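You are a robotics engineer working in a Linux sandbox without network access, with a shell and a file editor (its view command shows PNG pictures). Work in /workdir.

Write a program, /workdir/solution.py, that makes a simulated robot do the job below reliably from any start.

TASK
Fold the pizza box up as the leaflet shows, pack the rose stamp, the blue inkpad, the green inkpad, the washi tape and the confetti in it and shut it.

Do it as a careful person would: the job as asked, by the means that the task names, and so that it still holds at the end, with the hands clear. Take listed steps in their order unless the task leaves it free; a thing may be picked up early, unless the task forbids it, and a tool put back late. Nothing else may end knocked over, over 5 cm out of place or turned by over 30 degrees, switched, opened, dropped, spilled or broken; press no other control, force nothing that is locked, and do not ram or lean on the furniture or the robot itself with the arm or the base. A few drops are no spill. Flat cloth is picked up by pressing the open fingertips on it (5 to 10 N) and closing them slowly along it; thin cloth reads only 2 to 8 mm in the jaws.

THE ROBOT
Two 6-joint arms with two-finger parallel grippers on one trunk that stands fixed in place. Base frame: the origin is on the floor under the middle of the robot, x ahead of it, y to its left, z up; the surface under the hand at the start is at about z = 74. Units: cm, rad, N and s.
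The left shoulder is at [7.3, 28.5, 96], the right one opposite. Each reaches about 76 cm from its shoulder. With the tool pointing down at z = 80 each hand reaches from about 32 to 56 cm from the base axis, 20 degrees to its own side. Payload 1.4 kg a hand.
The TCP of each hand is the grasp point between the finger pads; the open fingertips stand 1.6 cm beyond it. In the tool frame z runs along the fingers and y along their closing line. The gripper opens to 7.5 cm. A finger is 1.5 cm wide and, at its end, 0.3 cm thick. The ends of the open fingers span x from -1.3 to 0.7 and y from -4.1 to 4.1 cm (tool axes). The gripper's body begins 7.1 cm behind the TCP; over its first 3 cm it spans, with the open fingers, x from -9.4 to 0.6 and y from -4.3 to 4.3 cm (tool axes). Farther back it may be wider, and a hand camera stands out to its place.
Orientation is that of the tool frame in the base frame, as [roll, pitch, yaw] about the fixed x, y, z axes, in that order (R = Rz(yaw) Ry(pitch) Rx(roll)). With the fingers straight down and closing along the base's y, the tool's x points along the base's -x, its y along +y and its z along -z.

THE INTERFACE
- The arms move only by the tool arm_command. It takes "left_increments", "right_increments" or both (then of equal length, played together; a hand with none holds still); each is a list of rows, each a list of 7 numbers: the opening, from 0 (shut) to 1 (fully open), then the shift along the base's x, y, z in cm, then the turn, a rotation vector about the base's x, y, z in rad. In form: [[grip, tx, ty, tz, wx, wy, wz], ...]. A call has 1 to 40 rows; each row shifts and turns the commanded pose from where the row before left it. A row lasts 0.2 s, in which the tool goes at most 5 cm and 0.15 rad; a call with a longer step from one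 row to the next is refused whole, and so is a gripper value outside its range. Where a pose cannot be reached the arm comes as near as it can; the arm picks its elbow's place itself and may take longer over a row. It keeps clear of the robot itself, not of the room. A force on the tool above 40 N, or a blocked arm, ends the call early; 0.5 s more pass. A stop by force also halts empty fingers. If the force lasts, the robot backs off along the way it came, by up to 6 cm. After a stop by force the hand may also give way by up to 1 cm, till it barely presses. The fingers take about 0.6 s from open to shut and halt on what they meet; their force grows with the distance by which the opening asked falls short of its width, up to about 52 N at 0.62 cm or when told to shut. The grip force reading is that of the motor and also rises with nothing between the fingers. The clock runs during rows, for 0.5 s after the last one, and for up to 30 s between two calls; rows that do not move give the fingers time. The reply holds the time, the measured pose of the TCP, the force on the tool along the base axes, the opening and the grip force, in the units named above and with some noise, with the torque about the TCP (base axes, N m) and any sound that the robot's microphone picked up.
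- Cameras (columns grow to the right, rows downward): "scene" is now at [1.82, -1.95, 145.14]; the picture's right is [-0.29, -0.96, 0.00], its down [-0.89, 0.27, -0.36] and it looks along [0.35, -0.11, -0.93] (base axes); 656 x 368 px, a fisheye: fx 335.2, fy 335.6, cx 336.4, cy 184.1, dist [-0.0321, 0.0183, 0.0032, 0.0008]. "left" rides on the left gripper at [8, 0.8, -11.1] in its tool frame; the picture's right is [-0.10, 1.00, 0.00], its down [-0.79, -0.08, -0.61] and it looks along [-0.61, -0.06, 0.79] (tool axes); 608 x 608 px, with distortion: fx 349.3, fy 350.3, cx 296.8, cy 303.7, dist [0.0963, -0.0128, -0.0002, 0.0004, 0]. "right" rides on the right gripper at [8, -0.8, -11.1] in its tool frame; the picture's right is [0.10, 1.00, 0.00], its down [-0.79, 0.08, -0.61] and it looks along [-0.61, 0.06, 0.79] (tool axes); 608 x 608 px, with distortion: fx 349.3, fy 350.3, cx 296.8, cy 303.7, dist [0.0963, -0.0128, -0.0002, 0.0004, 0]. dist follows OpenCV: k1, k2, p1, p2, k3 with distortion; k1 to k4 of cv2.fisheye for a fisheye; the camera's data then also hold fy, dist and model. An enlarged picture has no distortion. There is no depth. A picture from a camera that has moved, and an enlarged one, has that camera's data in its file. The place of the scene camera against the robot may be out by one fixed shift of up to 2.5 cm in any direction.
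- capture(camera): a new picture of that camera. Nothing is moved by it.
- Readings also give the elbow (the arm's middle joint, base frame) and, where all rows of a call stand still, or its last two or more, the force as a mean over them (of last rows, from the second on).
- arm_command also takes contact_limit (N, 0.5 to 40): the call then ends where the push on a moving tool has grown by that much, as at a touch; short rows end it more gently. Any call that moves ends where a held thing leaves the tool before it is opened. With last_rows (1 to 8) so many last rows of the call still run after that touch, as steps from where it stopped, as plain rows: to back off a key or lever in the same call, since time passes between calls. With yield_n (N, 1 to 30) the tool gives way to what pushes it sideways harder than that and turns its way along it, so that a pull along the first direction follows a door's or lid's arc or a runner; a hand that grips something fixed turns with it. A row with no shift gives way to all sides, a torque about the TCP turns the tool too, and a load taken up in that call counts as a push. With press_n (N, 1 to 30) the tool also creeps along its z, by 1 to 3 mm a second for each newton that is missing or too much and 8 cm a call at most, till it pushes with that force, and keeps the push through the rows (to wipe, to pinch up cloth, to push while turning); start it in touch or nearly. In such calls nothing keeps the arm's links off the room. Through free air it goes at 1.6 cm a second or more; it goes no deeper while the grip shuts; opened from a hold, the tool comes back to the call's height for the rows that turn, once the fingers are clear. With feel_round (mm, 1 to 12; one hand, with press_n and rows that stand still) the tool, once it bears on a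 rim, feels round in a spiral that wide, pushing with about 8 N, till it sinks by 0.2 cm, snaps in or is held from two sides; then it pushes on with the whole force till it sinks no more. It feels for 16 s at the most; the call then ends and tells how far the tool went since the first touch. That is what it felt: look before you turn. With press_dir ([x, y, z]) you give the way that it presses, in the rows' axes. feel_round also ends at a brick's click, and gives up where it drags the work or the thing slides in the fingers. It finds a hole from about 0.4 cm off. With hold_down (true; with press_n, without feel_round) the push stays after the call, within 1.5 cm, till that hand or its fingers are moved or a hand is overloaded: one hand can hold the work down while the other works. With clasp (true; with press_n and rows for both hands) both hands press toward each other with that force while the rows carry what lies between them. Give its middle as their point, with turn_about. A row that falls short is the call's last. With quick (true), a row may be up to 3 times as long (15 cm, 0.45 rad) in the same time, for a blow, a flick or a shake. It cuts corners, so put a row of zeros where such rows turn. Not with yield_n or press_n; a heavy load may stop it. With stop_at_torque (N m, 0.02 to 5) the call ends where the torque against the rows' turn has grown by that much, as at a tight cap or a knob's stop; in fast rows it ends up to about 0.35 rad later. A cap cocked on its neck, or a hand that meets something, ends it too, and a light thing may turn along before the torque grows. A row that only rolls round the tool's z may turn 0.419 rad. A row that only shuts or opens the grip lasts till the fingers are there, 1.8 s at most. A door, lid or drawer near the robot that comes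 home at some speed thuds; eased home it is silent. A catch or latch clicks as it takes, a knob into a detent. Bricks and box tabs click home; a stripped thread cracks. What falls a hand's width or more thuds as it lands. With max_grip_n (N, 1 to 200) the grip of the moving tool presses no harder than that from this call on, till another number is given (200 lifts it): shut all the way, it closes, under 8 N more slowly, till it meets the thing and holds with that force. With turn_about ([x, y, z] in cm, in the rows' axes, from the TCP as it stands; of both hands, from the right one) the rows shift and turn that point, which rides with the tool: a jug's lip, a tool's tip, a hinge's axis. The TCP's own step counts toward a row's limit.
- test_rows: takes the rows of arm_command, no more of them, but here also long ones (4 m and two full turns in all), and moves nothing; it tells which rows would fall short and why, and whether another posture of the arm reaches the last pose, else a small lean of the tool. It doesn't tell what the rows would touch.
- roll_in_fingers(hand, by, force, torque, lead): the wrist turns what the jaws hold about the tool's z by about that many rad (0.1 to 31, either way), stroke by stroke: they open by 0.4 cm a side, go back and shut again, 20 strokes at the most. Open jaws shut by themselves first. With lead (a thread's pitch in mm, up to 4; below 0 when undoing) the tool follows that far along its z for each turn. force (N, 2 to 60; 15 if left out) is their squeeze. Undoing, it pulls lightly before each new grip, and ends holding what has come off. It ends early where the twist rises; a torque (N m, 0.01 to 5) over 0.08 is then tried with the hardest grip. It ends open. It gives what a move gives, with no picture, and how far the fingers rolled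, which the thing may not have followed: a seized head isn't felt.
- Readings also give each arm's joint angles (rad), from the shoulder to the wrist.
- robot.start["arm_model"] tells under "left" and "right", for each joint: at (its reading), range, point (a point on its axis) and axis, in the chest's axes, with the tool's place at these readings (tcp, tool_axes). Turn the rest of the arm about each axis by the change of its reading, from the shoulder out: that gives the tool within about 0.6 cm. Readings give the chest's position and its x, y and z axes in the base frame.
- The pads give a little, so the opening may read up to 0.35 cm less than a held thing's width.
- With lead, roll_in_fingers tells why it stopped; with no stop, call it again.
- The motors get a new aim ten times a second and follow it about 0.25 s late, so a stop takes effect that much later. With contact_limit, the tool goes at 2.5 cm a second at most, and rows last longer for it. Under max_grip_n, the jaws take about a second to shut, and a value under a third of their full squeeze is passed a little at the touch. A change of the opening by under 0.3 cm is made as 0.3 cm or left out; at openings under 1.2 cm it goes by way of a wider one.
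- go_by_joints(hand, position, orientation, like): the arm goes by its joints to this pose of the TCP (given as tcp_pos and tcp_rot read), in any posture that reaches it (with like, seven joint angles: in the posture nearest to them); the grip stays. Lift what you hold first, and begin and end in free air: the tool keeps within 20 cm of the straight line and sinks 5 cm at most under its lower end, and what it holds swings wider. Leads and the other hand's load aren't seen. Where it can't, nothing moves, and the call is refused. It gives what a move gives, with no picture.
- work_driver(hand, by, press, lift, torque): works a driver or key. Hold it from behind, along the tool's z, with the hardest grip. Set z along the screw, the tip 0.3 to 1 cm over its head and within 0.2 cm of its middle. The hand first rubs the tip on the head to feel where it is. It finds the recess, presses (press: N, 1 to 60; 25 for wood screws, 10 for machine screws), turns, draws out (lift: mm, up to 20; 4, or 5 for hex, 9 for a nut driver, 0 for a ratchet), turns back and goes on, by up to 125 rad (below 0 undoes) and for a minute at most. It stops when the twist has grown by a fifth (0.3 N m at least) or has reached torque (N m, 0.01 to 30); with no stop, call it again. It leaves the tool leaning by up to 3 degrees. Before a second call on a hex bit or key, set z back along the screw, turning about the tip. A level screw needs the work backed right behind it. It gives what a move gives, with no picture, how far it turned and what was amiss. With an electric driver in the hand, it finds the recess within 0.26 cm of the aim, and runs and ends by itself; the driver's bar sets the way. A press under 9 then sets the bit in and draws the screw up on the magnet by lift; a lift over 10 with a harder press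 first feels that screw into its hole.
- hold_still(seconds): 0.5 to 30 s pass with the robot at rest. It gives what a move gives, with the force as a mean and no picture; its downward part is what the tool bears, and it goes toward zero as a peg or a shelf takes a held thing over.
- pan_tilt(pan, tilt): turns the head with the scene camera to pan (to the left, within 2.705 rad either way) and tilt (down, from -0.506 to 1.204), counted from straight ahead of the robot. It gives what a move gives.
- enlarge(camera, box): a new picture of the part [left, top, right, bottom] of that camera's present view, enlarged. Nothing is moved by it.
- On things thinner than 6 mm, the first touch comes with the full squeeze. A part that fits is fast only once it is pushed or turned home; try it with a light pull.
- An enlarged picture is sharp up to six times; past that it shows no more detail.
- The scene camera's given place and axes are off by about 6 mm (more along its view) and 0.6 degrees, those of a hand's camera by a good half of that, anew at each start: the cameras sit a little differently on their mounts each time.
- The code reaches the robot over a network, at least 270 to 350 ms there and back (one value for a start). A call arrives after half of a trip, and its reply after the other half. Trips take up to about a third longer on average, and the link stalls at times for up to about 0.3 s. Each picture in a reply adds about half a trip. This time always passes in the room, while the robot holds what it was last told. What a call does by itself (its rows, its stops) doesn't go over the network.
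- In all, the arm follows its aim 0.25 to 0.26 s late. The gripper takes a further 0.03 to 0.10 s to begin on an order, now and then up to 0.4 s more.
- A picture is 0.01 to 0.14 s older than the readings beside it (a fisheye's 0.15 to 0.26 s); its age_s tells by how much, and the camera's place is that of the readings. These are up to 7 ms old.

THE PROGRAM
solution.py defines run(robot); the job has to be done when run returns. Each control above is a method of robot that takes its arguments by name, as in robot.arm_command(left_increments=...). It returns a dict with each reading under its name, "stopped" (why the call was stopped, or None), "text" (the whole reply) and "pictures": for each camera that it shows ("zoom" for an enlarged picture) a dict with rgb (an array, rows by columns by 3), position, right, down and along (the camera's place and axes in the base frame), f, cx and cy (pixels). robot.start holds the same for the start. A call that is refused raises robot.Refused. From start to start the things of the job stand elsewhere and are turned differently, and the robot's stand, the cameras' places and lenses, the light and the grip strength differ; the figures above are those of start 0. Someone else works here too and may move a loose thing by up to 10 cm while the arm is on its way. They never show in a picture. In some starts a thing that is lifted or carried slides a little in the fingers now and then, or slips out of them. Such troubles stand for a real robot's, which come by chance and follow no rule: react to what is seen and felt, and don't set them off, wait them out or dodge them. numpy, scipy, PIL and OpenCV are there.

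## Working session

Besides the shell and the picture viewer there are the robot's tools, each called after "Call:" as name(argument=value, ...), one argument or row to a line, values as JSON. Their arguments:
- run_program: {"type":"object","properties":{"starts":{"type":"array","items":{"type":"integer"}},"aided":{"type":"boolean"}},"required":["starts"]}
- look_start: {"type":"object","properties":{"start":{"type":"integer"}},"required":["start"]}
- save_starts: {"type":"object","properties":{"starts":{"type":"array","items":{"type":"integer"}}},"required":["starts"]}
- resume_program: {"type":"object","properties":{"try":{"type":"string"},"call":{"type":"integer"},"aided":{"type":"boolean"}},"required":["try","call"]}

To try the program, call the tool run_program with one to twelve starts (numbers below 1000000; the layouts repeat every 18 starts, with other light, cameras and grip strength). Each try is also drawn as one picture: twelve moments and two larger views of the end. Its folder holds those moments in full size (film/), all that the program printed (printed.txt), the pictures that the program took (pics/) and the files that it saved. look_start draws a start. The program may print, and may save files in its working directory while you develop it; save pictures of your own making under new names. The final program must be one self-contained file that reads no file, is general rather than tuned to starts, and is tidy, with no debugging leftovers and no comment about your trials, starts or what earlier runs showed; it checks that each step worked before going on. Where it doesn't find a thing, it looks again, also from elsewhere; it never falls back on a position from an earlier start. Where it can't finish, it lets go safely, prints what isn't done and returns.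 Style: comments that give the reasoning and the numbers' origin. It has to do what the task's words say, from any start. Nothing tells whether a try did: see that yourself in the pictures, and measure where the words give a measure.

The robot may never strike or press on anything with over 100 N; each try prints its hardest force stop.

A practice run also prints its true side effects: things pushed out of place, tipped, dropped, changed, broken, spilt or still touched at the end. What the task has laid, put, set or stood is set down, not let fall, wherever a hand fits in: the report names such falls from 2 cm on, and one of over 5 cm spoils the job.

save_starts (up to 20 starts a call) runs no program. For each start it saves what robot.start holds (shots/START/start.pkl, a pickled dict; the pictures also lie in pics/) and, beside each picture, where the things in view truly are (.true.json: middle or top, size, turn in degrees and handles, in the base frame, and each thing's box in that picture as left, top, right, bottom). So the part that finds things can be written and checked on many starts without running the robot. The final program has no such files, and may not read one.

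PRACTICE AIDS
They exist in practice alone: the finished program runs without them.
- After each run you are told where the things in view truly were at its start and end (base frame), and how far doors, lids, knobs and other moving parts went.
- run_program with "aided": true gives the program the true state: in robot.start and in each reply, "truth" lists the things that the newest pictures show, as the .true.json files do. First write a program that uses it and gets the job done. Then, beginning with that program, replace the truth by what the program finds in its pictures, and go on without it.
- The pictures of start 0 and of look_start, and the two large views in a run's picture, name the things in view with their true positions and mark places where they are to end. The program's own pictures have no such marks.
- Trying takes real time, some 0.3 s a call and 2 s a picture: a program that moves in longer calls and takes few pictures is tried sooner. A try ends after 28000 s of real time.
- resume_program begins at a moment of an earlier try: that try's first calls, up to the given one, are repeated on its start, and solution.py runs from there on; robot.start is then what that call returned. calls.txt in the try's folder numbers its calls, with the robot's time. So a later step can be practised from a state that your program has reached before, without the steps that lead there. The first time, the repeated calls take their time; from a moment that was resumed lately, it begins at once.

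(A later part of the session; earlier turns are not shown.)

Call:
resume_program(
  try="061_start13",
  call=275,
  aided=true,
)

```text
start 13: the program ran to its end; ended at 698 s after 41 calls; force stops 0; side effects: none; picture: runs/065_start13/film.png
truly, at the start (base frame, cm): pizza box middle [52.3, 23.0, 74.1], turned -2.0 degrees; rose stamp middle [45.7, -13.5, 75.4], turned 23.0 degrees; pizza box inside top [52.3, 23.1, 74.2], turned -2.0 degrees; blue inkpad middle [43.4, -6.7, 75.3], turned 14.0 degrees; green inkpad middle [50.2, -4.6, 75.3], turned 21.0 degrees; washi tape middle [52.5, -11.4, 75.3], turned 18.0 degrees; confetti middle [51.2, -19.4, 75.4], turned 18.0 degrees; pizza box left front ear middle [41.3, 13.7, 74.1], turned to -0.0 degrees (shut 90.0, open 0.0); pizza box left side middle [41.6, 23.3, 74.1], turned to -0.0 degrees (shut 90.0, open 0.0); pizza box front wall middle [52.0, 13.3, 74.1], turned to -0.0 degrees (shut 90.0, open 0.0); pizza box wall top middle [51.9, 10.5, 74.1], turned to -0.0 degrees (shut 90.0, open 0.0); pizza box left back ear middle [42.0, 32.9, 74.1], turned to 0.0 degrees (shut 90.0, open 0.0); pizza box inner wall middle [51.8, 7.6, 74.1], turned to -0.0 degrees (shut 90.0, open 0.0); pizza box back wall middle [52.7, 32.6, 74.1], turned to -0.0 degrees (shut 90.0, open 0.0); pizza box left lid wing middle [43.3, 42.5, 74.1], turned to 0.0 degrees (shut 90.0, open 0.0); pizza box right front ear middle [62.6, 12.9, 74.1], turned to -0.0 degrees (shut 90.0, open 0.0)
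truly, at the end (base frame, cm): pizza box middle [39.7, 19.2, 74.1], turned -3.0 degrees; rose stamp middle [45.7, -13.5, 75.4], turned 23.0 degrees; pizza box inside top [39.7, 19.3, 74.2], turned -3.0 degrees; blue inkpad middle [43.4, -6.7, 75.3], turned 14.0 degrees; green inkpad middle [50.2, -4.6, 75.3], turned 21.0 degrees; washi tape middle [52.5, -11.4, 75.3], turned 18.0 degrees; confetti middle [51.2, -19.4, 75.4], turned 18.0 degrees; pizza box left lid wing middle [31.0, 38.8, 74.1], turned to 0.4 degrees (shut 90.0, open 0.0); pizza box lid flap middle [41.1, 46.7, 74.1], turned to 0.0 degrees (shut 90.0, open 0.0); pizza box lid middle [40.7, 38.0, 74.1], turned to -0.1 degrees (shut 90.0, open 0.0); pizza box left back ear middle [34.7, 26.3, 76.8], turned to 88.3 degrees (shut 90.0, open 0.0); pizza box back wall middle [40.2, 28.8, 74.1], turned to 0.1 degrees (shut 90.0, open 0.0); pizza box right lid wing middle [50.4, 37.8, 74.2], turned to 0.7 degrees (shut 90.0, open 0.0); pizza box left side middle [31.5, 19.6, 76.7], turned to 88.6 degrees (shut 90.0, open 0.0); pizza box right back ear middle [45.4, 25.8, 76.8], turned to 86.2 degrees (shut 90.0, open 0.0); pizza box left front ear middle [34.1, 12.6, 76.8], turned to 89.6 degrees (shut 90.0, open 0.0)
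truly, parts that move: pizza box left front ear turns from 90 (shut) to 0 (open) degrees: -0 at the start, -0 to 92.2 on the way, 89.6 at the end; pizza box left side turns from 90 (shut) to 0 (open) degrees: -0 at the start, -0 to 89.8 on the way, 88.6 at the end; pizza box front wall turns from 90 (shut) to 0 (open) degrees: -0 at the start, -0 to 90.6 on the way, 89.7 at the end; pizza box wall top turns from 90 (shut) to 0 (open) degrees: -0 at the start, -0 to 97.3 on the way, 71.1 at the end; pizza box left back ear turns from 90 (shut) to 0 (open) degrees: 0 at the start, 0 to 88.4 on the way, 88.3 at the end; pizza box inner wall turns from 90 (shut) to 0 (open) degrees: -0 at the start, -0 to 109.1 on the way, 107.3 at the end; pizza box back wall turns from 90 (shut) to 0 (open) degrees: -0 at the start, -0 to 0.2 on the way, 0.1 at the end; pizza box left lid wing turns from 90 (shut) to 0 (open) degrees: 0 at the start, 0 to 0.4 on the way, 0.4 at the end
```

```bash
cd /workdir && cat runs/065_start13/log.txt; cat devlib.py
```

```text
634/278 front [1 20] 0.25 | earFL=88 [39.4 19.2 -3]
634/278 style sideL [1 33 3.2 -12] 0.14 | earFL=88 [39.4 19.2 -3]
646/282 pinch 0.17 -12 [] 33 | earFL=88 front=41 top=1 [39.7 19.1 -3]
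657/289 [40.24 10] [[-7.42 6.54] [-8.49 4.72]] 2.11 [0.9 -0.9 -0.5]  | earFL=88 front=43 top=1 inner=1 earFR=87 [39.7 19.2 -3]
659/290 [55 15] [[-4.9 8.5] [-6.87 5.15]] 3.88 [0.7 -1.5 -1.5]  | earFL=88 front=62 top=2 inner=2 earFR=87 [39.7 19.2 -3]
660/291 [70 18] [[-2.3 9.68] [-4.85 5.24]] 5.13 [-1.2 -1.2 0.6]  | earFL=89 front=78 top=3 inner=3 earFR=87 [39.7 19.2 -3]
662/292 [85 22] [[0.57 9.77] [-2.44 4.6]] 5.98 [-1.3 -2.3 0.8]  | earFL=90 front=90 top=8 inner=7 earFR=91 sideR=82 [39.7 19.2 -3]
664/293 [86 55] [[2.7 8.04] [-1.26 3.56]] 5.98 [-0.1 -2.7 2.2]  | earFL=91 front=91 top=40 inner=14 earFR=95 sideR=82 [39.7 19.2 -3]
665/294 [86 75] [[3.34 6.96] [-1.65 3.66]] 5.98 [-0.3 -3.2 3.1]  | earFL=92 front=91 top=52 inner=20 earFR=96 sideR=83 [39.7 19.2 -3]
667/295 [86 100] [[3.58 5.25] [-1.55 3.64]] 5.37 [-0.3 -2.4 1.9]  | earFL=91 front=90 top=80 inner=19 earFR=95 sideR=88 [39.7 19.2 -3]
668/296 [86 125] [[3 3.86] [-1.59 3.28]] 4.62 [-1.5 -2.4 3.9]  | earFL=90 front=90 top=95 inner=28 earFR=92 sideR=90 [39.7 19.2 -3]
670/297 [87 150] [[1.87 2.65] [-1.09 2.73]] 2.96 [-2.2 -1.6 2.1]  | earFL=90 front=90 top=97 inner=53 earFR=90 sideR=90 [39.7 19.2 -3]
672/299 low [[1.72 0.69] [-0.97 0.75]] 2.69 [2.6 4.1 4.6]  | earFL=90 front=89 top=96 inner=66 earFR=90 sideR=90 [39.7 19.2 -3]
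674/301 shut [[0.33 1.02] [-0.38 1.02]] 0.71 [1.4 2.4 -2.7]  | earFL=90 front=90 top=71 inner=109 earFR=90 sideR=88 [39.7 19.2 -3]
676/303 seat 8 0 42.5 [[0.33 1.02] [-0.38 1.02]] 0.71 [2.1 2.2 -3.4]  | earFL=90 front=90 top=71 inner=109 earFR=90 sideR=88 [39.7 19.2 -3]
680/305 seat 8 8 42.6 [[0.3 0.71] [-0.41 0.71]] 0.71 [2.1 1 5.5]  | earFL=90 front=90 top=71 inner=109 earFR=90 sideR=88 [39.7 19.2 -3]
683/307 seat 8 16 42.9 [[0.21 0.47] [-0.5 0.48]] 0.71 [-0.2 -1.4 13.6]  | earFL=90 front=90 top=72 inner=109 earFR=90 sideR=88 [39.7 19.2 -3]
686/309 seat 5 12 42.2 [[0.27 0.65] [-0.44 0.66]] 0.71 [-0.8 -1.7 8.7]  | earFL=90 front=90 top=72 inner=109 earFR=90 sideR=88 [39.7 19.1 -3]
688/311 open [[1.93 1.95] [-2.05 2.02]] 3.98 [2.1 1.6 -0.7]  | earFL=90 front=90 top=71 inner=108 earFR=90 sideR=88 [39.7 19.2 -3]
698/316 end  [0 89.18 82.81 97.01 0.19 0.1 -0.09 89.11 89.04 89.99 0.04 87.8 87.06 90 0.22] | earFL=90 front=90 top=71 inner=108 earFR=90 sideR=88 [39.7 19.2 -3]
import pickle,time,sys,glob
np.set_printoptions(precision=2,suppress=True,linewidth=200)
TN={'left side':'sideL','right side':'sideR','left front ear':'earFL','right front ear':'earFR','left back ear':'earBL','right back ear':'earBR','front wall':'front','wall top':'top','inner wall':'inner','back wall':'back','lid':'lid','lid flap':'flap','left lid wing':'wingL','right lid wing':'wingR'}
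def truth(r): return {t['name'].replace('pizza box ',''):t for t in r.get('truth',[])}
def tangles(r): return {TN[n]:t['now'] for n,t in truth(r).items() if n in TN}
def tplace(r):
    b=truth(r).get('pizza box'); return None if b is None else np.array([*b['centre'][:2],np.radians(b['yaw'])])
def overlay(view,shape,edges=True):
    im=np.ascontiguousarray(view.rgb[:,:,::-1]).copy(); im[view.hidden>0]//=2
    e=Edges(view)
    if edges: im[e.place[:,1].astype(int),e.place[:,0].astype(int)]=(255,120,0)
    panel,point,across,along,contrast=expected_edges(shape,view)
    for q,c in zip(view.project(point),contrast): cv2.circle(im,tuple((q*16).astype(int).tolist()),26,(0,255,0) if c==1 else (0,255,255) if c>0 else (255,255,255),-1,cv2.LINE_AA,4)
    return im
def sheet(ims,cols=3,size=608,out='w/m.png'):
    ims=[cv2.resize(i,None,fx=size/max(i.shape[:2]),fy=size/max(i.shape[:2]),interpolation=cv2.INTER_AREA) for i in ims]
    H=max(i.shape[0] for i in ims);W=max(i.shape[1] for i in ims); cols=min(cols,len(ims)); M=np.zeros((-(-len(ims)//cols)*H,cols*W,3),np.uint8)
    for k,i in enumerate(ims): M[k//cols*H:k//cols*H+i.shape[0],k%cols*W:k%cols*W+i.shape[1]]=i
    cv2.imwrite(out,M)
def label(im,t): cv2.putText(im,t,(4,im.shape[0]-8),0,.6,(0,255,255),2); return im
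def _f(x):
    if isinstance(x,(float,np.floating)): return f'{x:.2f}'.rstrip('0').rstrip('.')
    if isinstance(x,(np.ndarray,list,tuple)): return '['+' '.join(_f(y) for y in x)+']'
    return str(x)
LAST={}
def _note(s,*what):
    T=tangles(s.reply); LAST.update(T); p=tplace(s.reply)
    print(f"{s.reply['time']:.0f}/{NCALL[0]}",' '.join(_f(w) for w in what),'|',' '.join(f'{k}={a:.0f}' for k,a in LAST.items() if k in FOCUS),'' if p is None else _f(np.round(p*[1,1,57.3],1)))
FOCUS=set()
Creaser.note=_note
_pic=Eyes.picture
def _picture(s,camera):
    rb=s.robot; cap=rb.capture
    class W:
        def capture(_,**k):
            r=cap(**k); s.reply=dict(s.reply,truth=r.get('truth',[])); return r
    s.robot=W()
    try: return _pic(s,camera)
    finally: s.robot=rb
Eyes.picture=_picture
_cu=Eyes.close_up
def _close_up(s,pts):
    rb=s.robot
    class W:
        def enlarge(_,**k):
            r=rb.enlarge(**k); s.reply=dict(s.reply,truth=r.get('truth',[])); return r
    s.robot=W()
    try: return _cu(s,pts)
    finally: s.robot=rb
Eyes.close_up=_close_up
_see=Belief.see; SEES=[]
def _bsee(b,view,camera,post,*a):
    prior=(b.x.copy(),b.P.copy(),b.angles.copy(),b.doubt.copy(),dict(b.last_posture)); raw=(view.p.copy(),view.R.copy())
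    ok=_see(b,view,camera,post,*a); j=JOB[0]; T=tangles(j.reply); p=tplace(j.reply)
    err={k:round(b.angle(k)-a) for k,a in T.items() if abs(b.angle(k)-a)>5}
    n=len(SEES); SEES.append(1)
    if not ok or err or VERBOSE: print(f'   see#{n} {camera} {ok} {_f(np.round(b.fit))}',err or '', '' if p is None else _f(np.round((b.place-p)*[1,1,57.3],1)))
    cv2.imwrite(f'see{n:03d}.jpg',label(overlay(view,b.shape()),f'{n} {camera} {ok}'),[cv2.IMWRITE_JPEG_QUALITY,80])
    pickle.dump(dict(prior=prior,raw=raw,view={k:v for k,v in view.__dict__.items() if k not in('rgb','hidden')},png=cv2.imencode('.png',view.rgb)[1],camera=camera,post={h:tuple(q) for h,q in post.items()},angles=T,place=p),open(f'see{n:03d}.pkl','wb'))
    return ok
_play=Arms.play
def _dplay(s,tracks,*a,**k):
    try: return _play(s,tracks,*a,**k)
    except Trouble as t:
        import inspect as I
        h=list(tracks)[0]
        print('  STOP in',' < '.join(f'{f.function}:{f.lineno}' for f in I.stack()[1:5]),'rows',len(tracks[h]),'tip',_f(s.pose(h).tip),'z',_f(s.pose(h).R[:,2]),'F',s.reply[h+'_contact_force'],'q',_f(s.posture[h].q),'call',NCALL[0],[l[:200] for l in s.reply['text'].splitlines() if 'reach' in l])
        raise
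Arms.play=_dplay
NCALL=[0]
class Counted:
    def __init__(s,rb): s.rb=rb; s.start=rb.start; s.Refused=rb.Refused
    def __getattr__(s,n):
        f=getattr(s.rb,n)
        def g(**k): NCALL[0]+=1; return f(**k)
        return g
JOB=[]; VERBOSE=False
_print=print
def devjob(robot,cls):
    global print
    log=open('log.txt','w',buffering=1)
    def print(*a): _print(*a,file=log)
    Belief.see=_bsee; j=cls(Counted(robot)); JOB.append(j)
    pickle.dump({k:v for k,v in robot.start.items() if k!='pictures'},open('start.pkl','wb')); return j
_inspect=Eyes.inspect
def _dinspect(s):
    _inspect(s); b=s.belief
    pickle.dump(dict(belief=(b.x,b.P,b.angles,b.doubt,b.last_posture),arms=(s.bias,s.aim,s.sent,s.slip,s.gap),heard=s.heard,extra={k:getattr(s,k) for k in getattr(s,'KEEP',())}),open(f'ck{NCALL[0]}.pkl','wb'))
Eyes.inspect=_dinspect
def resumed(robot,cls,run,call,see=None):
    robot.start={**pickle.load(open(f'/workdir/runs/{run}/start.pkl','rb')),**robot.start}
    j=devjob(robot,cls); b=j.belief; NCALL[0]=call; j.fingers_seen=dict.fromkeys(HANDS,3)
    if see is None:
        d=pickle.load(open(f'/workdir/runs/{run}/ck{call}.pkl','rb')); b.x,b.P,b.angles,b.doubt,b.last_posture=d['belief']; j.bias,j.aim,j.sent,j.slip,j.gap=d['arms']; j.heard=d['heard']
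        for k,v in d['extra'].items(): setattr(j,k,v)
    else: b.x,b.P,b.angles,b.doubt,b.last_posture=pickle.load(open(f'/workdir/runs/{run}/see{see:03d}.pkl','rb'))['prior']
    j.table=Table(j.overview(),b.shape()); j.clutter=j.table.points; j.inspect(); return j
def guarded(f):
    def run(robot):
        import traceback
        try: f(robot)
        except Exception: print(traceback.format_exc())
    return run
def snap(j,name,cam='scene'):
    v=j.close_up(j.belief.shape().points()) if cam=='scene' else j.picture(cam)
    cv2.imwrite(f'snap_{name}.jpg',label(np.ascontiguousarray(v.rgb[:,:,::-1]),name))
```

```bash
cd /workdir && cat src/a_base.py src/b_box.py src/d_belief.py
```

```text
import math
import re
from collections import namedtuple
from functools import lru_cache

import cv2
import numpy as np
from scipy import ndimage
from scipy.spatial import ConvexHull, cKDTree
from scipy.spatial.transform import Rotation

UP = np.array([0.0, 0.0, 1.0])
HANDS = ("left", "right")
TABLE = 74.0
TRAY_FLOOR, TRAY_RIM = 0.4, 1.2  # heights over the table
OPEN = 7.5  # the jaws' full opening
TIP = 1.6  # from the TCP to the fingers' ends


class Trouble(Exception):
    """A step did not go as planned; the caller backs off, looks and tries again."""


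class Lost(Trouble):
    """The box is not where it was believed to be."""


class GiveUp(Exception):
    """A step has used up its tries."""


# ---------------------------------------------------------------- geometry

def unit(v):
    v = np.asarray(v, float)
    return v / np.maximum(np.linalg.norm(v, axis=-1, keepdims=True), 1e-12)


def cross(a, b):
    return np.array([a[1] * b[2] - a[2] * b[1], a[2] * b[0] - a[0] * b[2], a[0] * b[1] - a[1] * b[0]])


def dots(a, b):
    return (a * b).sum(-1)


def sin(degrees):
    return math.sin(math.radians(degrees))


def cos(degrees):
    return math.cos(math.radians(degrees))


def turn(vector):
    """Rotation matrix of a rotation vector."""
    return cv2.Rodrigues(np.asarray(vector, float))[0]


def turn_of(matrix):
    """Rotation vector of a rotation matrix."""
    return Rotation.from_matrix(matrix).as_rotvec()


def angle_about(axis, a, b):
    """The angle (rad) about an axis that takes direction a to direction b."""
    return math.atan2(axis @ cross(a, b), a @ b - (axis @ a) * (axis @ b))


def axes(z, x):
    """Tool axes with the fingers along z and the camera side as near to x as can be."""
    z = unit(z)
    x = unit(np.asarray(x, float) - z * np.dot(x, z))
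    return np.column_stack([x, cross(z, x), z])


def corners(xs, ys, zs):
    return np.array([(x, y, z) for x in xs for y in ys for z in zs], float)


def hand_parts(gap):
    """Convex parts of a hand in tool axes, from the fingers' ends: two fingers, housing, wrist, camera.

    The sizes are those of the robot's description; the fingers' taper (2.6 cm thick and 7.5 cm
    deep at their root, straight on the camera's side) is as the hand cameras show it."""
    parts = [np.vstack([corners((-0.7, 0.5), (s * gap / 2, s * (gap / 2 + 0.3)), (0,)),
                        corners((-6.8, 0.7), (s * gap / 2, s * (gap / 2 + 2.6)), (-7.9,))]) for s in (-1, 1)]
    half = max(4.6, gap / 2 + 2.6)
    return parts + [corners((-9.4, 1.0), (-half, half), (-7.9, -12.0)), corners((-8.0, -0.5), (-3.5, 3.5), (-12.0, -23.0)),
                    corners((1.0, 10.5), (-2.2, 2.2), (-11.5, -15.5))]


@lru_cache(maxsize=None)
def hand_faces(gap):
    return [ConvexHull(part).equations for part in hand_parts(gap)]


def clearance(tip, R, gap, points):
    """About how far a hand is from the nearest of these points; negative if one is inside it."""
    local = (points - tip) @ R
    return min((local @ faces[:, :3].T + faces[:, 3]).max(1).min() for faces in hand_faces(round(gap * 2) / 2))


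def hand_points(tip, R, gap):
    """Points on a hand's parts: their corners and the thirds between them."""
    return tip + np.vstack([((2 * part[:, None] + part) / 3).reshape(-1, 3) for part in hand_parts(gap)]) @ R.T


class Chain:
    """Kinematics of one arm, from robot.start["arm_model"], for the point between the fingers' ends."""

    # Link masses (kg) of a light arm of this size; they only shape the sag that Belief learns.
    MASS = np.array([0.15, 1.24, 0.85, 0.46, 0.35, 0.55])

    def __init__(self, start, hand):
        model = start["arm_model"][hand]
        used = [i for i, (low, high) in enumerate(model["range"]) if high > low]
        chest, chest_axes = np.array(start["chest position"], float), np.array(start["chest axes"], float)
        self.at = np.array(model["at"])[used]
        self.low, self.high = np.array(model["range"])[used].T
        self.points = np.array(model["point"])[used] @ chest_axes + chest
        self.dirs = unit(np.array(model["axis"])[used] @ chest_axes)
        u, _, vt = np.linalg.svd((np.array(model["tool_axes"]) @ chest_axes).T)
        self.tool = u @ vt
        self.tip = np.array(model["tcp"]) @ chest_axes + chest + TIP * self.tool[:, 2]
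        p, a = self.points, self.dirs
        self.wrist = p[5] + a[5] * ((p[4] - p[5]) @ a[5])  # where the last two axes meet
        self.upper, self.fore = p[2] - p[1], p[3] - p[2]
        self.bend = angle_about(a[2], self.upper, self.fore)
        self.handed = np.sign(a[4] @ cross(a[3], a[5]))
        self.low[2] = self.at[2] - self.bend + 0.15  # short of the stretched elbow, which is singular

    def forward(self, q):
        """The tip, the tool axes, and each joint's point and axis at the joint angles q."""
        R, t = np.eye(3), np.zeros(3)
        points, dirs = np.empty((6, 3)), np.empty((6, 3))
        for i in range(6):
            points[i], dirs[i] = R @ self.points[i] + t, R @ self.dirs[i]
            step = turn(dirs[i] * (q[i] - self.at[i]))
            R, t = step @ R, step @ (t - points[i]) + points[i]
        return R @ self.tip + t, R @ self.tool, points, dirs

    def inverse(self, tip, R):
        """Joint angles (elbow up) for a pose; they lie beyond the ranges where it can't be reached.

        The wrist lies in the plane of the three pitch joints, which fixes the first joint; the
        tool's axis then fixes the wrist's joints, and the law of cosines the elbow."""
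        p, a = self.points, self.dirs
        change = R @ self.tool.T
        wrist = tip + change @ (self.wrist - self.tip)
        swing = angle_about(a[0], self.wrist - p[0], wrist - p[0])
        back = turn(-swing * a[0])
        wrist, change = p[0] + back @ (wrist - p[0]), back @ change
        roll_axis = change @ a[5]
        pitch = angle_about(a[3], a[4], self.handed * cross(a[3], roll_axis))
        pitched = turn(pitch * a[3])
        yaw = angle_about(a[4], a[5], pitched.T @ roll_axis)
        x = self.tool[:, 0]
        roll = angle_about(a[5], x, turn(-yaw * a[4]) @ pitched.T @ change @ x)
        span = wrist + pitched @ (p[3] - self.wrist) - p[1]
        upper, fore = self.upper @ self.upper, self.fore @ self.fore
        cosine = (span @ span - upper - fore) / (2 * math.sqrt(upper * fore))
        elbow = (math.acos(max(cosine, -1)) if cosine < 1 else 1 - cosine) - self.bend
        shoulder = angle_about(a[1], self.upper + turn(elbow * a[2]) @ self.fore, span)
        q = self.at + [swing, shoulder, elbow, pitch - shoulder - elbow, yaw, roll]
        middle = (self.low + self.high) / 2
        return middle + (q - middle + math.pi) % (2 * math.pi) - math.pi

    def room(self, q):
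        """How far (rad) the nearest joint is from the end of its range; negative beyond it."""
        return float(np.minimum(q - self.low, self.high - q).min())

    def weight(self, q):
        """The torque (N m) of the arm's own weight on each joint."""
        _, R, p, a = self.forward(q)
        middles = np.vstack([p[0], (p[1:5] + p[2:6]) / 2, p[5] + 3 * R[:, 2]])
        return np.array([a[i] @ cross(self.MASS[i:] @ (middles[i:] - p[i]), -0.0981 * UP) for i in range(6)])


# ---------------------------------------------------------------- the blank

# The blank, in its own frame: u across (right side at +u), v from the front wall toward the lid,
# origin under the middle of the bottom. Each panel: parent, a point on its crease, the crease's
# axis (a positive angle folds it up and in) and its outline as it lies flat.
CARD = 0.16
RIM_STEP = 0.5  # between the points by which an outline is compared with a picture


def _both(half):
    return half + [(-u, v) for u, v in reversed(half)]


def _panels():
    panels = {
        "bottom": (None, None, None, _both([(8.13, -7.06), (8.13, 7.06)])),
        "front": ("bottom", (0, -7.06), (-1, 0), _both([(8.2, -12.3), (8.2, -7.06)])),
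        "top": ("front", (0, -12.23), (-1, 0), _both([(7.9, -12.81), (7.9, -12.23)])),
        "inner": ("top", (0, -12.81), (-1, 0), _both(
            [(2.7, -17.9), (2.95, -18.17), (6.05, -18.17), (6.3, -17.9), (7.6, -17.9), (7.88, -12.81)])),
        "back": ("bottom", (0, 7.06), (1, 0), _both([(8.15, 7.06), (8.15, 12.3)])),
        "lid": ("back", (0, 12.2), (1, 0), _both([(7.78, 12.2), (7.78, 25.5)])),
        "flap": ("lid", (0, 25.4), (1, 0), _both([(7.3, 25.4), (6.1, 29.95)])),
    }
    for s, name in ((-1, "L"), (1, "R")):
        def mirrored(points):
            return [(s * u, v) for u, v in points][::s]
        panels["side" + name] = ("bottom", (s * 8.13, 0), (0, -s), mirrored(
            [(8.13, -6.88), (13.3, -6.88), (13.3, 6.88), (8.13, 6.88)]))
        ear = [(8.4, 6.78), (13.15, 6.78), (13.15, 10.75), (12.15, 12.75), (8.4, 12.75)]
        panels["earB" + name] = ("side" + name, (0, 6.78), (1, 0), mirrored(ear))
        panels["earF" + name] = ("side" + name, (0, -6.78), (-1, 0), mirrored([(u, -v) for u, v in ear[::-1]]))
        panels["wing" + name] = ("lid", (s * 7.66, 0), (0, -s), mirrored(
            [(7.66, 12.85), (8.55, 13.0), (9.45, 13.55), (10.35, 14.5), (11.25, 15.85), (12.15, 17.6),
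             (12.15, 23.3), (7.66, 25.0)]))
    return panels


PANELS = _panels()
NAMES = list(PANELS)
INDEX = {name: k for k, name in enumerate(NAMES)}
OUTLINES = [np.array(PANELS[name][3], np.float32) for name in NAMES]


def _carried():
    """CARRIED[k, j]: panel k turns with the crease of panel j."""
    carried = np.zeros((len(NAMES), len(NAMES)))
    for k, name in enumerate(NAMES[1:], 1):
        carried[k] = carried[INDEX[PANELS[name][0]]]
        carried[k, k] = 1
    return carried


def _sides(outline):
    """Each side of an anticlockwise outline: its start, its run and its outward direction."""
    run = np.roll(outline, -1, 0) - outline
    return outline, run, unit(run[:, ::-1] * (1, -1))


def _rim():
    """Points along all outlines: panel, place, outward direction, and whether the edge is a cut one."""
    rim = []
    for k, name in enumerate(NAMES):
        kin = [OUTLINES[INDEX[n]] for n in NAMES if PANELS[n][0] == name or n == PANELS[name][0]]
        for start, run, out in zip(*_sides(OUTLINES[k])):
            count = int(np.linalg.norm(run) / RIM_STEP)
            for point in start + run * (np.arange(count)[:, None] + 0.5) / max(count, 1):
                cut = all(cv2.pointPolygonTest(o, tuple(point + 0.1 * out), False) < 0 for o in kin)
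                rim.append((k, [*point, CARD / 2], [*out, 0.0], cut))
    return [np.array(column) for column in zip(*rim)]


CARRIED = _carried()
HULLS = [_sides(cv2.convexHull(outline)[:, 0]) for outline in OUTLINES]
RIM_PANEL, RIM_POINT, RIM_OUT, RIM_CUT = _rim()
PIVOTS = np.array([[*(PANELS[name][1] or (0, 0)), CARD / 2] for name in NAMES])
CREASES = np.array([[*(PANELS[name][2] or (0, 0)), 0.0] for name in NAMES])


class Shape:
    """The blank at a place (x, y, yaw in rad) with its creases at given angles (degrees, as NAMES).

    R[k] and t[k] take the flat points of panel k to the base frame."""

    def __init__(self, place, angles):
        self.R, self.t = np.empty((len(NAMES), 3, 3)), np.empty((len(NAMES), 3))
        self.R[0], self.t[0] = turn(place[2] * UP), (place[0], place[1], TABLE)
        for k, name in enumerate(NAMES[1:], 1):
            parent = INDEX[PANELS[name][0]]
            fold = turn(math.radians(angles[k]) * CREASES[k])
            self.R[k] = self.R[parent] @ fold
            self.t[k] = self.R[parent] @ (PIVOTS[k] - fold @ PIVOTS[k]) + self.t[parent]

    def outline(self, k):
        return np.c_[OUTLINES[k], np.full(len(OUTLINES[k]), CARD / 2)] @ self.R[k].T + self.t[k]

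    def rim(self):
        """The rim's points, with their outward directions and their panels' normals."""
        R = self.R[RIM_PANEL]
        return (np.einsum("nij,nj->ni", R, RIM_POINT) + self.t[RIM_PANEL],
                np.einsum("nij,nj->ni", R, RIM_OUT), R[:, :, 2])

    def points(self):
        """Points all over the card: the rim, and the rim drawn in toward each panel's middle."""
        rim = self.rim()[0]
        middles = np.array([self.outline(k).mean(0) for k in range(len(NAMES))])[RIM_PANEL]
        return np.vstack([rim[::2], ((rim + middles) / 2)[::4]])

    def hits(self, eye, points):
        """For each line of sight and panel, how far behind the point it meets that panel (inf: nowhere)."""
        rays = points - eye
        length = np.linalg.norm(rays, axis=1)
        behind = np.full((len(points), len(NAMES)), np.inf)
        for k, (start, _, out) in enumerate(HULLS):
            origin, local = (eye - self.t[k]) @ self.R[k], rays @ self.R[k]
            share = (CARD / 2 - origin[2]) / np.where(np.abs(local[:, 2]) < 1e-6, 1e-6, local[:, 2])
            spot = origin[:2] + share[:, None] * local[:, :2]
            inside = (share > 0) & (spot @ out.T <= dots(start, out)).all(1)
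            behind[inside, k] = ((share - 1) * length)[inside]
        return behind


# ---------------------------------------------------------------- what is where

class Belief:
    """The box's place and angles, and the errors of the arms and cameras, as one Kalman filter.

    The readings are degrees off, and differently so in each posture. But a picture of the box
    tells where the hand is against the box, which is what a fold needs. So each joint gets an
    error of five terms (constant, linear, square, sag, and one that holds only near the posture
    of the last picture), and each picture corrects these along with the box."""

    MIDDLE = np.array([0.0, 0.8, 1.3, 0.8, 1.57, 0.0])  # a usual working posture
    SAG = np.radians([0.03, 0.03, 0.03, 0.6, 0.6, 0.6])  # rad a N m
    LOCAL = np.radians([0.25, 0.2, 0.3, 0.4, 0.4, 0.4])
    PLACE, SCENE = np.arange(3), np.arange(3, 9)
    JOINTS = {"left": np.arange(9, 39).reshape(6, 5), "right": np.arange(45, 75).reshape(6, 5)}
    MOUNT = {"left": np.arange(39, 45), "right": np.arange(75, 81)}

    def __init__(self, chains):
        self.chains = chains
        self.x = np.zeros(81)
        spread = np.zeros(81)
        spread[self.SCENE] = [1.5] * 3 + [0.012] * 3  # the stated errors of the cameras
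        for hand in HANDS:
            spread[self.JOINTS[hand]] = np.c_[np.full(6, 0.04), np.full(6, 0.02), np.full(6, 0.005), self.SAG, self.LOCAL]
            spread[self.MOUNT[hand]] = [0.3] * 3 + [0.007] * 3
            self.x[self.JOINTS[hand][:, 3]] = self.SAG
        self.P = np.diag(spread**2)
        self.last_posture = {hand: self.MIDDLE for hand in HANDS}
        self.angles, self.doubt = np.zeros(len(NAMES)), np.full(len(NAMES), 0.3)

    @property
    def place(self):
        return self.x[self.PLACE]

    def shape(self):
        return Shape(self.place, self.angles)

    def angle(self, name):
        return self.angles[INDEX[name]]

    def expect(self, name, angle, doubt):
        self.angles[INDEX[name]], self.doubt[INDEX[name]] = angle, doubt

    def relax(self, doubt):
        """No crease that has been folded is known to better than this; they creep."""
        self.doubt = np.where(self.angles > 3, np.maximum(self.doubt, doubt), self.doubt)

    def loosen(self, shift, degrees):
        """The box may have slid and turned by about so much."""
        self.P[self.PLACE, self.PLACE] += np.array([shift, shift, math.radians(degrees)]) ** 2

    def terms(self, hand, q):
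        off = q - self.MIDDLE
        near = math.exp(-np.sum((q - self.last_posture[hand]) ** 2 * (4, 4, 2, 0.5, 0.5, 0.1)))
        return np.c_[np.ones(6), off, off**2, self.chains[hand].weight(q), np.full(6, near)]

    def joint_error(self, hand, q):
        return dots(self.terms(hand, q), self.x[self.JOINTS[hand]])

    def arm(self, hand, q):
        """Chain.forward for where the arm truly is when it reads q."""
        return self.chains[hand].forward(q + self.joint_error(hand, q))

    def put_box(self, place):
        """Forget where the box was; it is now about here."""
        self.x[self.PLACE] = place
        self.P[self.PLACE] = self.P[:, self.PLACE] = 0
        self.loosen(1.5, 4)

    def take_in(self, H, surprise, noise):
        """The Kalman step for a measurement that depends on the state by H."""
        gain = self.P @ H.T @ np.linalg.inv(H @ self.P @ H.T + noise**2 * np.eye(len(H)))
        self.x += gain @ surprise
        self.P -= gain @ H @ self.P

    def arrive(self, hand, q):
        """The arm is in a new posture, so the local part of its error has partly faded."""
        near, local = self.terms(hand, q)[0, 4], self.JOINTS[hand][:, 4]
        self.x[local] *= near
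        self.P[local] *= near
        self.P[:, local] *= near
        self.P[local, local] += (1.05 - near**2) * self.LOCAL**2
        self.last_posture[hand] = q

    def touch(self, hand, q, point, height):
        """This point of a hand is known to lie at this height."""
        _, _, points, dirs = self.arm(hand, q)
        self.arrive(hand, q)
        H = np.zeros((1, len(self.x)))
        H[0, self.JOINTS[hand]] = np.cross(dirs, point - points)[:, 2:] * self.terms(hand, q)
        self.take_in(H, [height - point[2]], 0.08)

    def see_fingers(self, view, hand, posture):
        """Find how a hand's camera truly sits from where the open fingers' ends show. False if they don't."""
        tip, R, _, _ = self.chains[hand].forward(posture.q)
        ends = tip + corners((0.5,), (-posture.gap / 2 - 0.22, posture.gap / 2 + 0.22), (0,)) @ R.T
        mount = self.MOUNT[hand]

        def pixels(error):
            return view.project(view.p + (ends - view.p - R @ error[:3]) @ turn(R @ error[3:]))

        guess = pixels(self.x[mount])
        found = [finger_end(view, pixel) for pixel in guess]
        if any(pixel is None for pixel in found) or np.abs(found - guess).max() > 25:
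            return False
        H = np.zeros((4, len(self.x)))
        H[:, mount] = np.column_stack([(pixels(self.x[mount] + 1e-3 * e) - guess).ravel() * 1e3 for e in np.eye(6)])
        self.take_in(H, (found - guess).ravel(), 1.0)
        return True

    def camera(self, view, camera, postures):
        """Put a view's camera where it is believed to be and mark what the robot hides in it.

        Returns a function that places the camera for any state, and the matrix by which errors
        of the state show as a shift and turn of the box in this picture."""
        middle = np.array([*self.place[:2], TABLE])
        H = np.zeros((6, len(self.x)))
        H[[0, 1, 5], self.PLACE] = 1
        if camera == "scene":
            mount, p0, R0, frame = self.SCENE, view.p, view.R, np.eye(3)

            def put(x):
                view.p, view.R = p0 + x[mount[:3]], turn(x[mount[3:]]) @ R0
        else:
            q, chain, joints, mount = postures[camera].q, self.chains[camera], self.JOINTS[camera], self.MOUNT[camera]
            self.arrive(camera, q)
            terms = self.terms(camera, q)
            tip, frame, points, dirs = chain.forward(q)
            p0, R0 = frame.T @ (view.p - tip), frame.T @ view.R
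            H[:, joints] = -np.vstack([np.cross(dirs, middle - points).T, dirs.T])[:, :, None] * terms

            def put(x):
                tip, R, _, _ = chain.forward(q + dots(terms, x[joints]))
                view.p, view.R = tip + R @ (p0 + x[mount[:3]]), R @ turn(x[mount[3:]]) @ R0
        put(self.x)
        H[:3, mount[:3]] = -frame
        H[:, mount[3:]] = -np.vstack([np.cross(frame.T, middle - view.p).T, frame])

        for hand, posture in postures.items():
            tip, R, points, _ = self.arm(hand, posture.q)
            parts = hand_parts(posture.gap)
            for part in parts[:3] if hand == camera else parts:
                view.hide(tip + part @ R.T, 8)
            if hand != camera:
                ball = corners(*[(-3.2, 3.2)] * 3)
                for a, b in zip(points[1:5], points[2:]):
                    view.hide(np.vstack([a + ball, b + ball]), 4)
        return put, H

    def see(self, view, camera, postures, share=0.55):
        """Fit the box to a picture and take that in; not so, and False, unless this share of its edges is found."""
        put, H = self.camera(view, camera, postures)
        edges = Edges(view)
        S = H @ self.P @ H.T
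        spread = self.P @ H.T @ np.linalg.inv(S)  # the likeliest change of state for a shift and turn
        prior = np.diag(np.r_[np.zeros(6), self.doubt**-2])
        prior[:6, :6] = np.linalg.inv(S)

        def overlay(z):
            x = self.x + spread @ z[:6]
            put(x)
            return match_shape(Shape(x[self.PLACE], self.angles + z[6:]), view, edges)

        def settle(z, reaches):
            """Gauss-Newton steps in which edges farther off than the reach (cm) count less and less."""
            for reach in reaches:
                m = overlay(z)
                # Neighbouring points share their errors, so each counts as if good to 2 mm only.
                w = m.weight / (1 + (m.offset**2 + m.unlike**2) / reach**2) ** 2 / max(0.2, reach) ** 2
                told = m.slopes.T @ (w[:, None] * m.slopes)
                z = z + np.linalg.solve(told + prior, m.slopes.T @ (w * m.offset) - prior @ z)
            m = overlay(z)
            weight, found = shared_weights(m), np.exp(-(m.offset**2 + m.unlike**2) / 0.17**2)
            return weight @ (found - 0.35) - z @ prior @ z / 2, z, told, weight @ found, weight.sum()

        def best_of(fits):
            return max(fits, key=lambda fit: fit[0])

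        coarse, fine = (1.5, 1.0, 0.7, 0.5, 0.35), (0.3, 0.2, 0.15, 0.12)
        zero = np.zeros(len(prior))
        best = best_of([settle(zero, coarse + fine), settle(zero, (0.5,) + fine)])
        for k in np.argsort(-self.doubt)[:np.sum(self.doubt > 4.5)]:
            # A crease that may be far from its expected angle is tried at many, 8 degrees apart.
            count = int(2.5 * self.doubt[k] / 8)
            starts = np.tile(best[1], (2 * count + 1, 1))
            starts[:, 6 + k] = 8 * np.arange(-count, count + 1)
            other = best_of([settle(z, (0.5, 0.3)) for z in starts if -6 < self.angles[k] + z[6 + k] < 185])
            best = best_of([best, settle(other[1], fine)])
        _, z, told, found, expected = best
        self.fit = found, expected
        if found < 15 or found < share * expected:
            put(self.x)
            return False
        after = np.linalg.inv(told + prior)
        self.x += spread @ z[:6]
        self.P -= spread @ (S - after[:6, :6]) @ spread.T
        self.angles = self.angles + z[6:]
        self.doubt = np.sqrt(np.diag(after)[6:])
        put(self.x)
        return True
```

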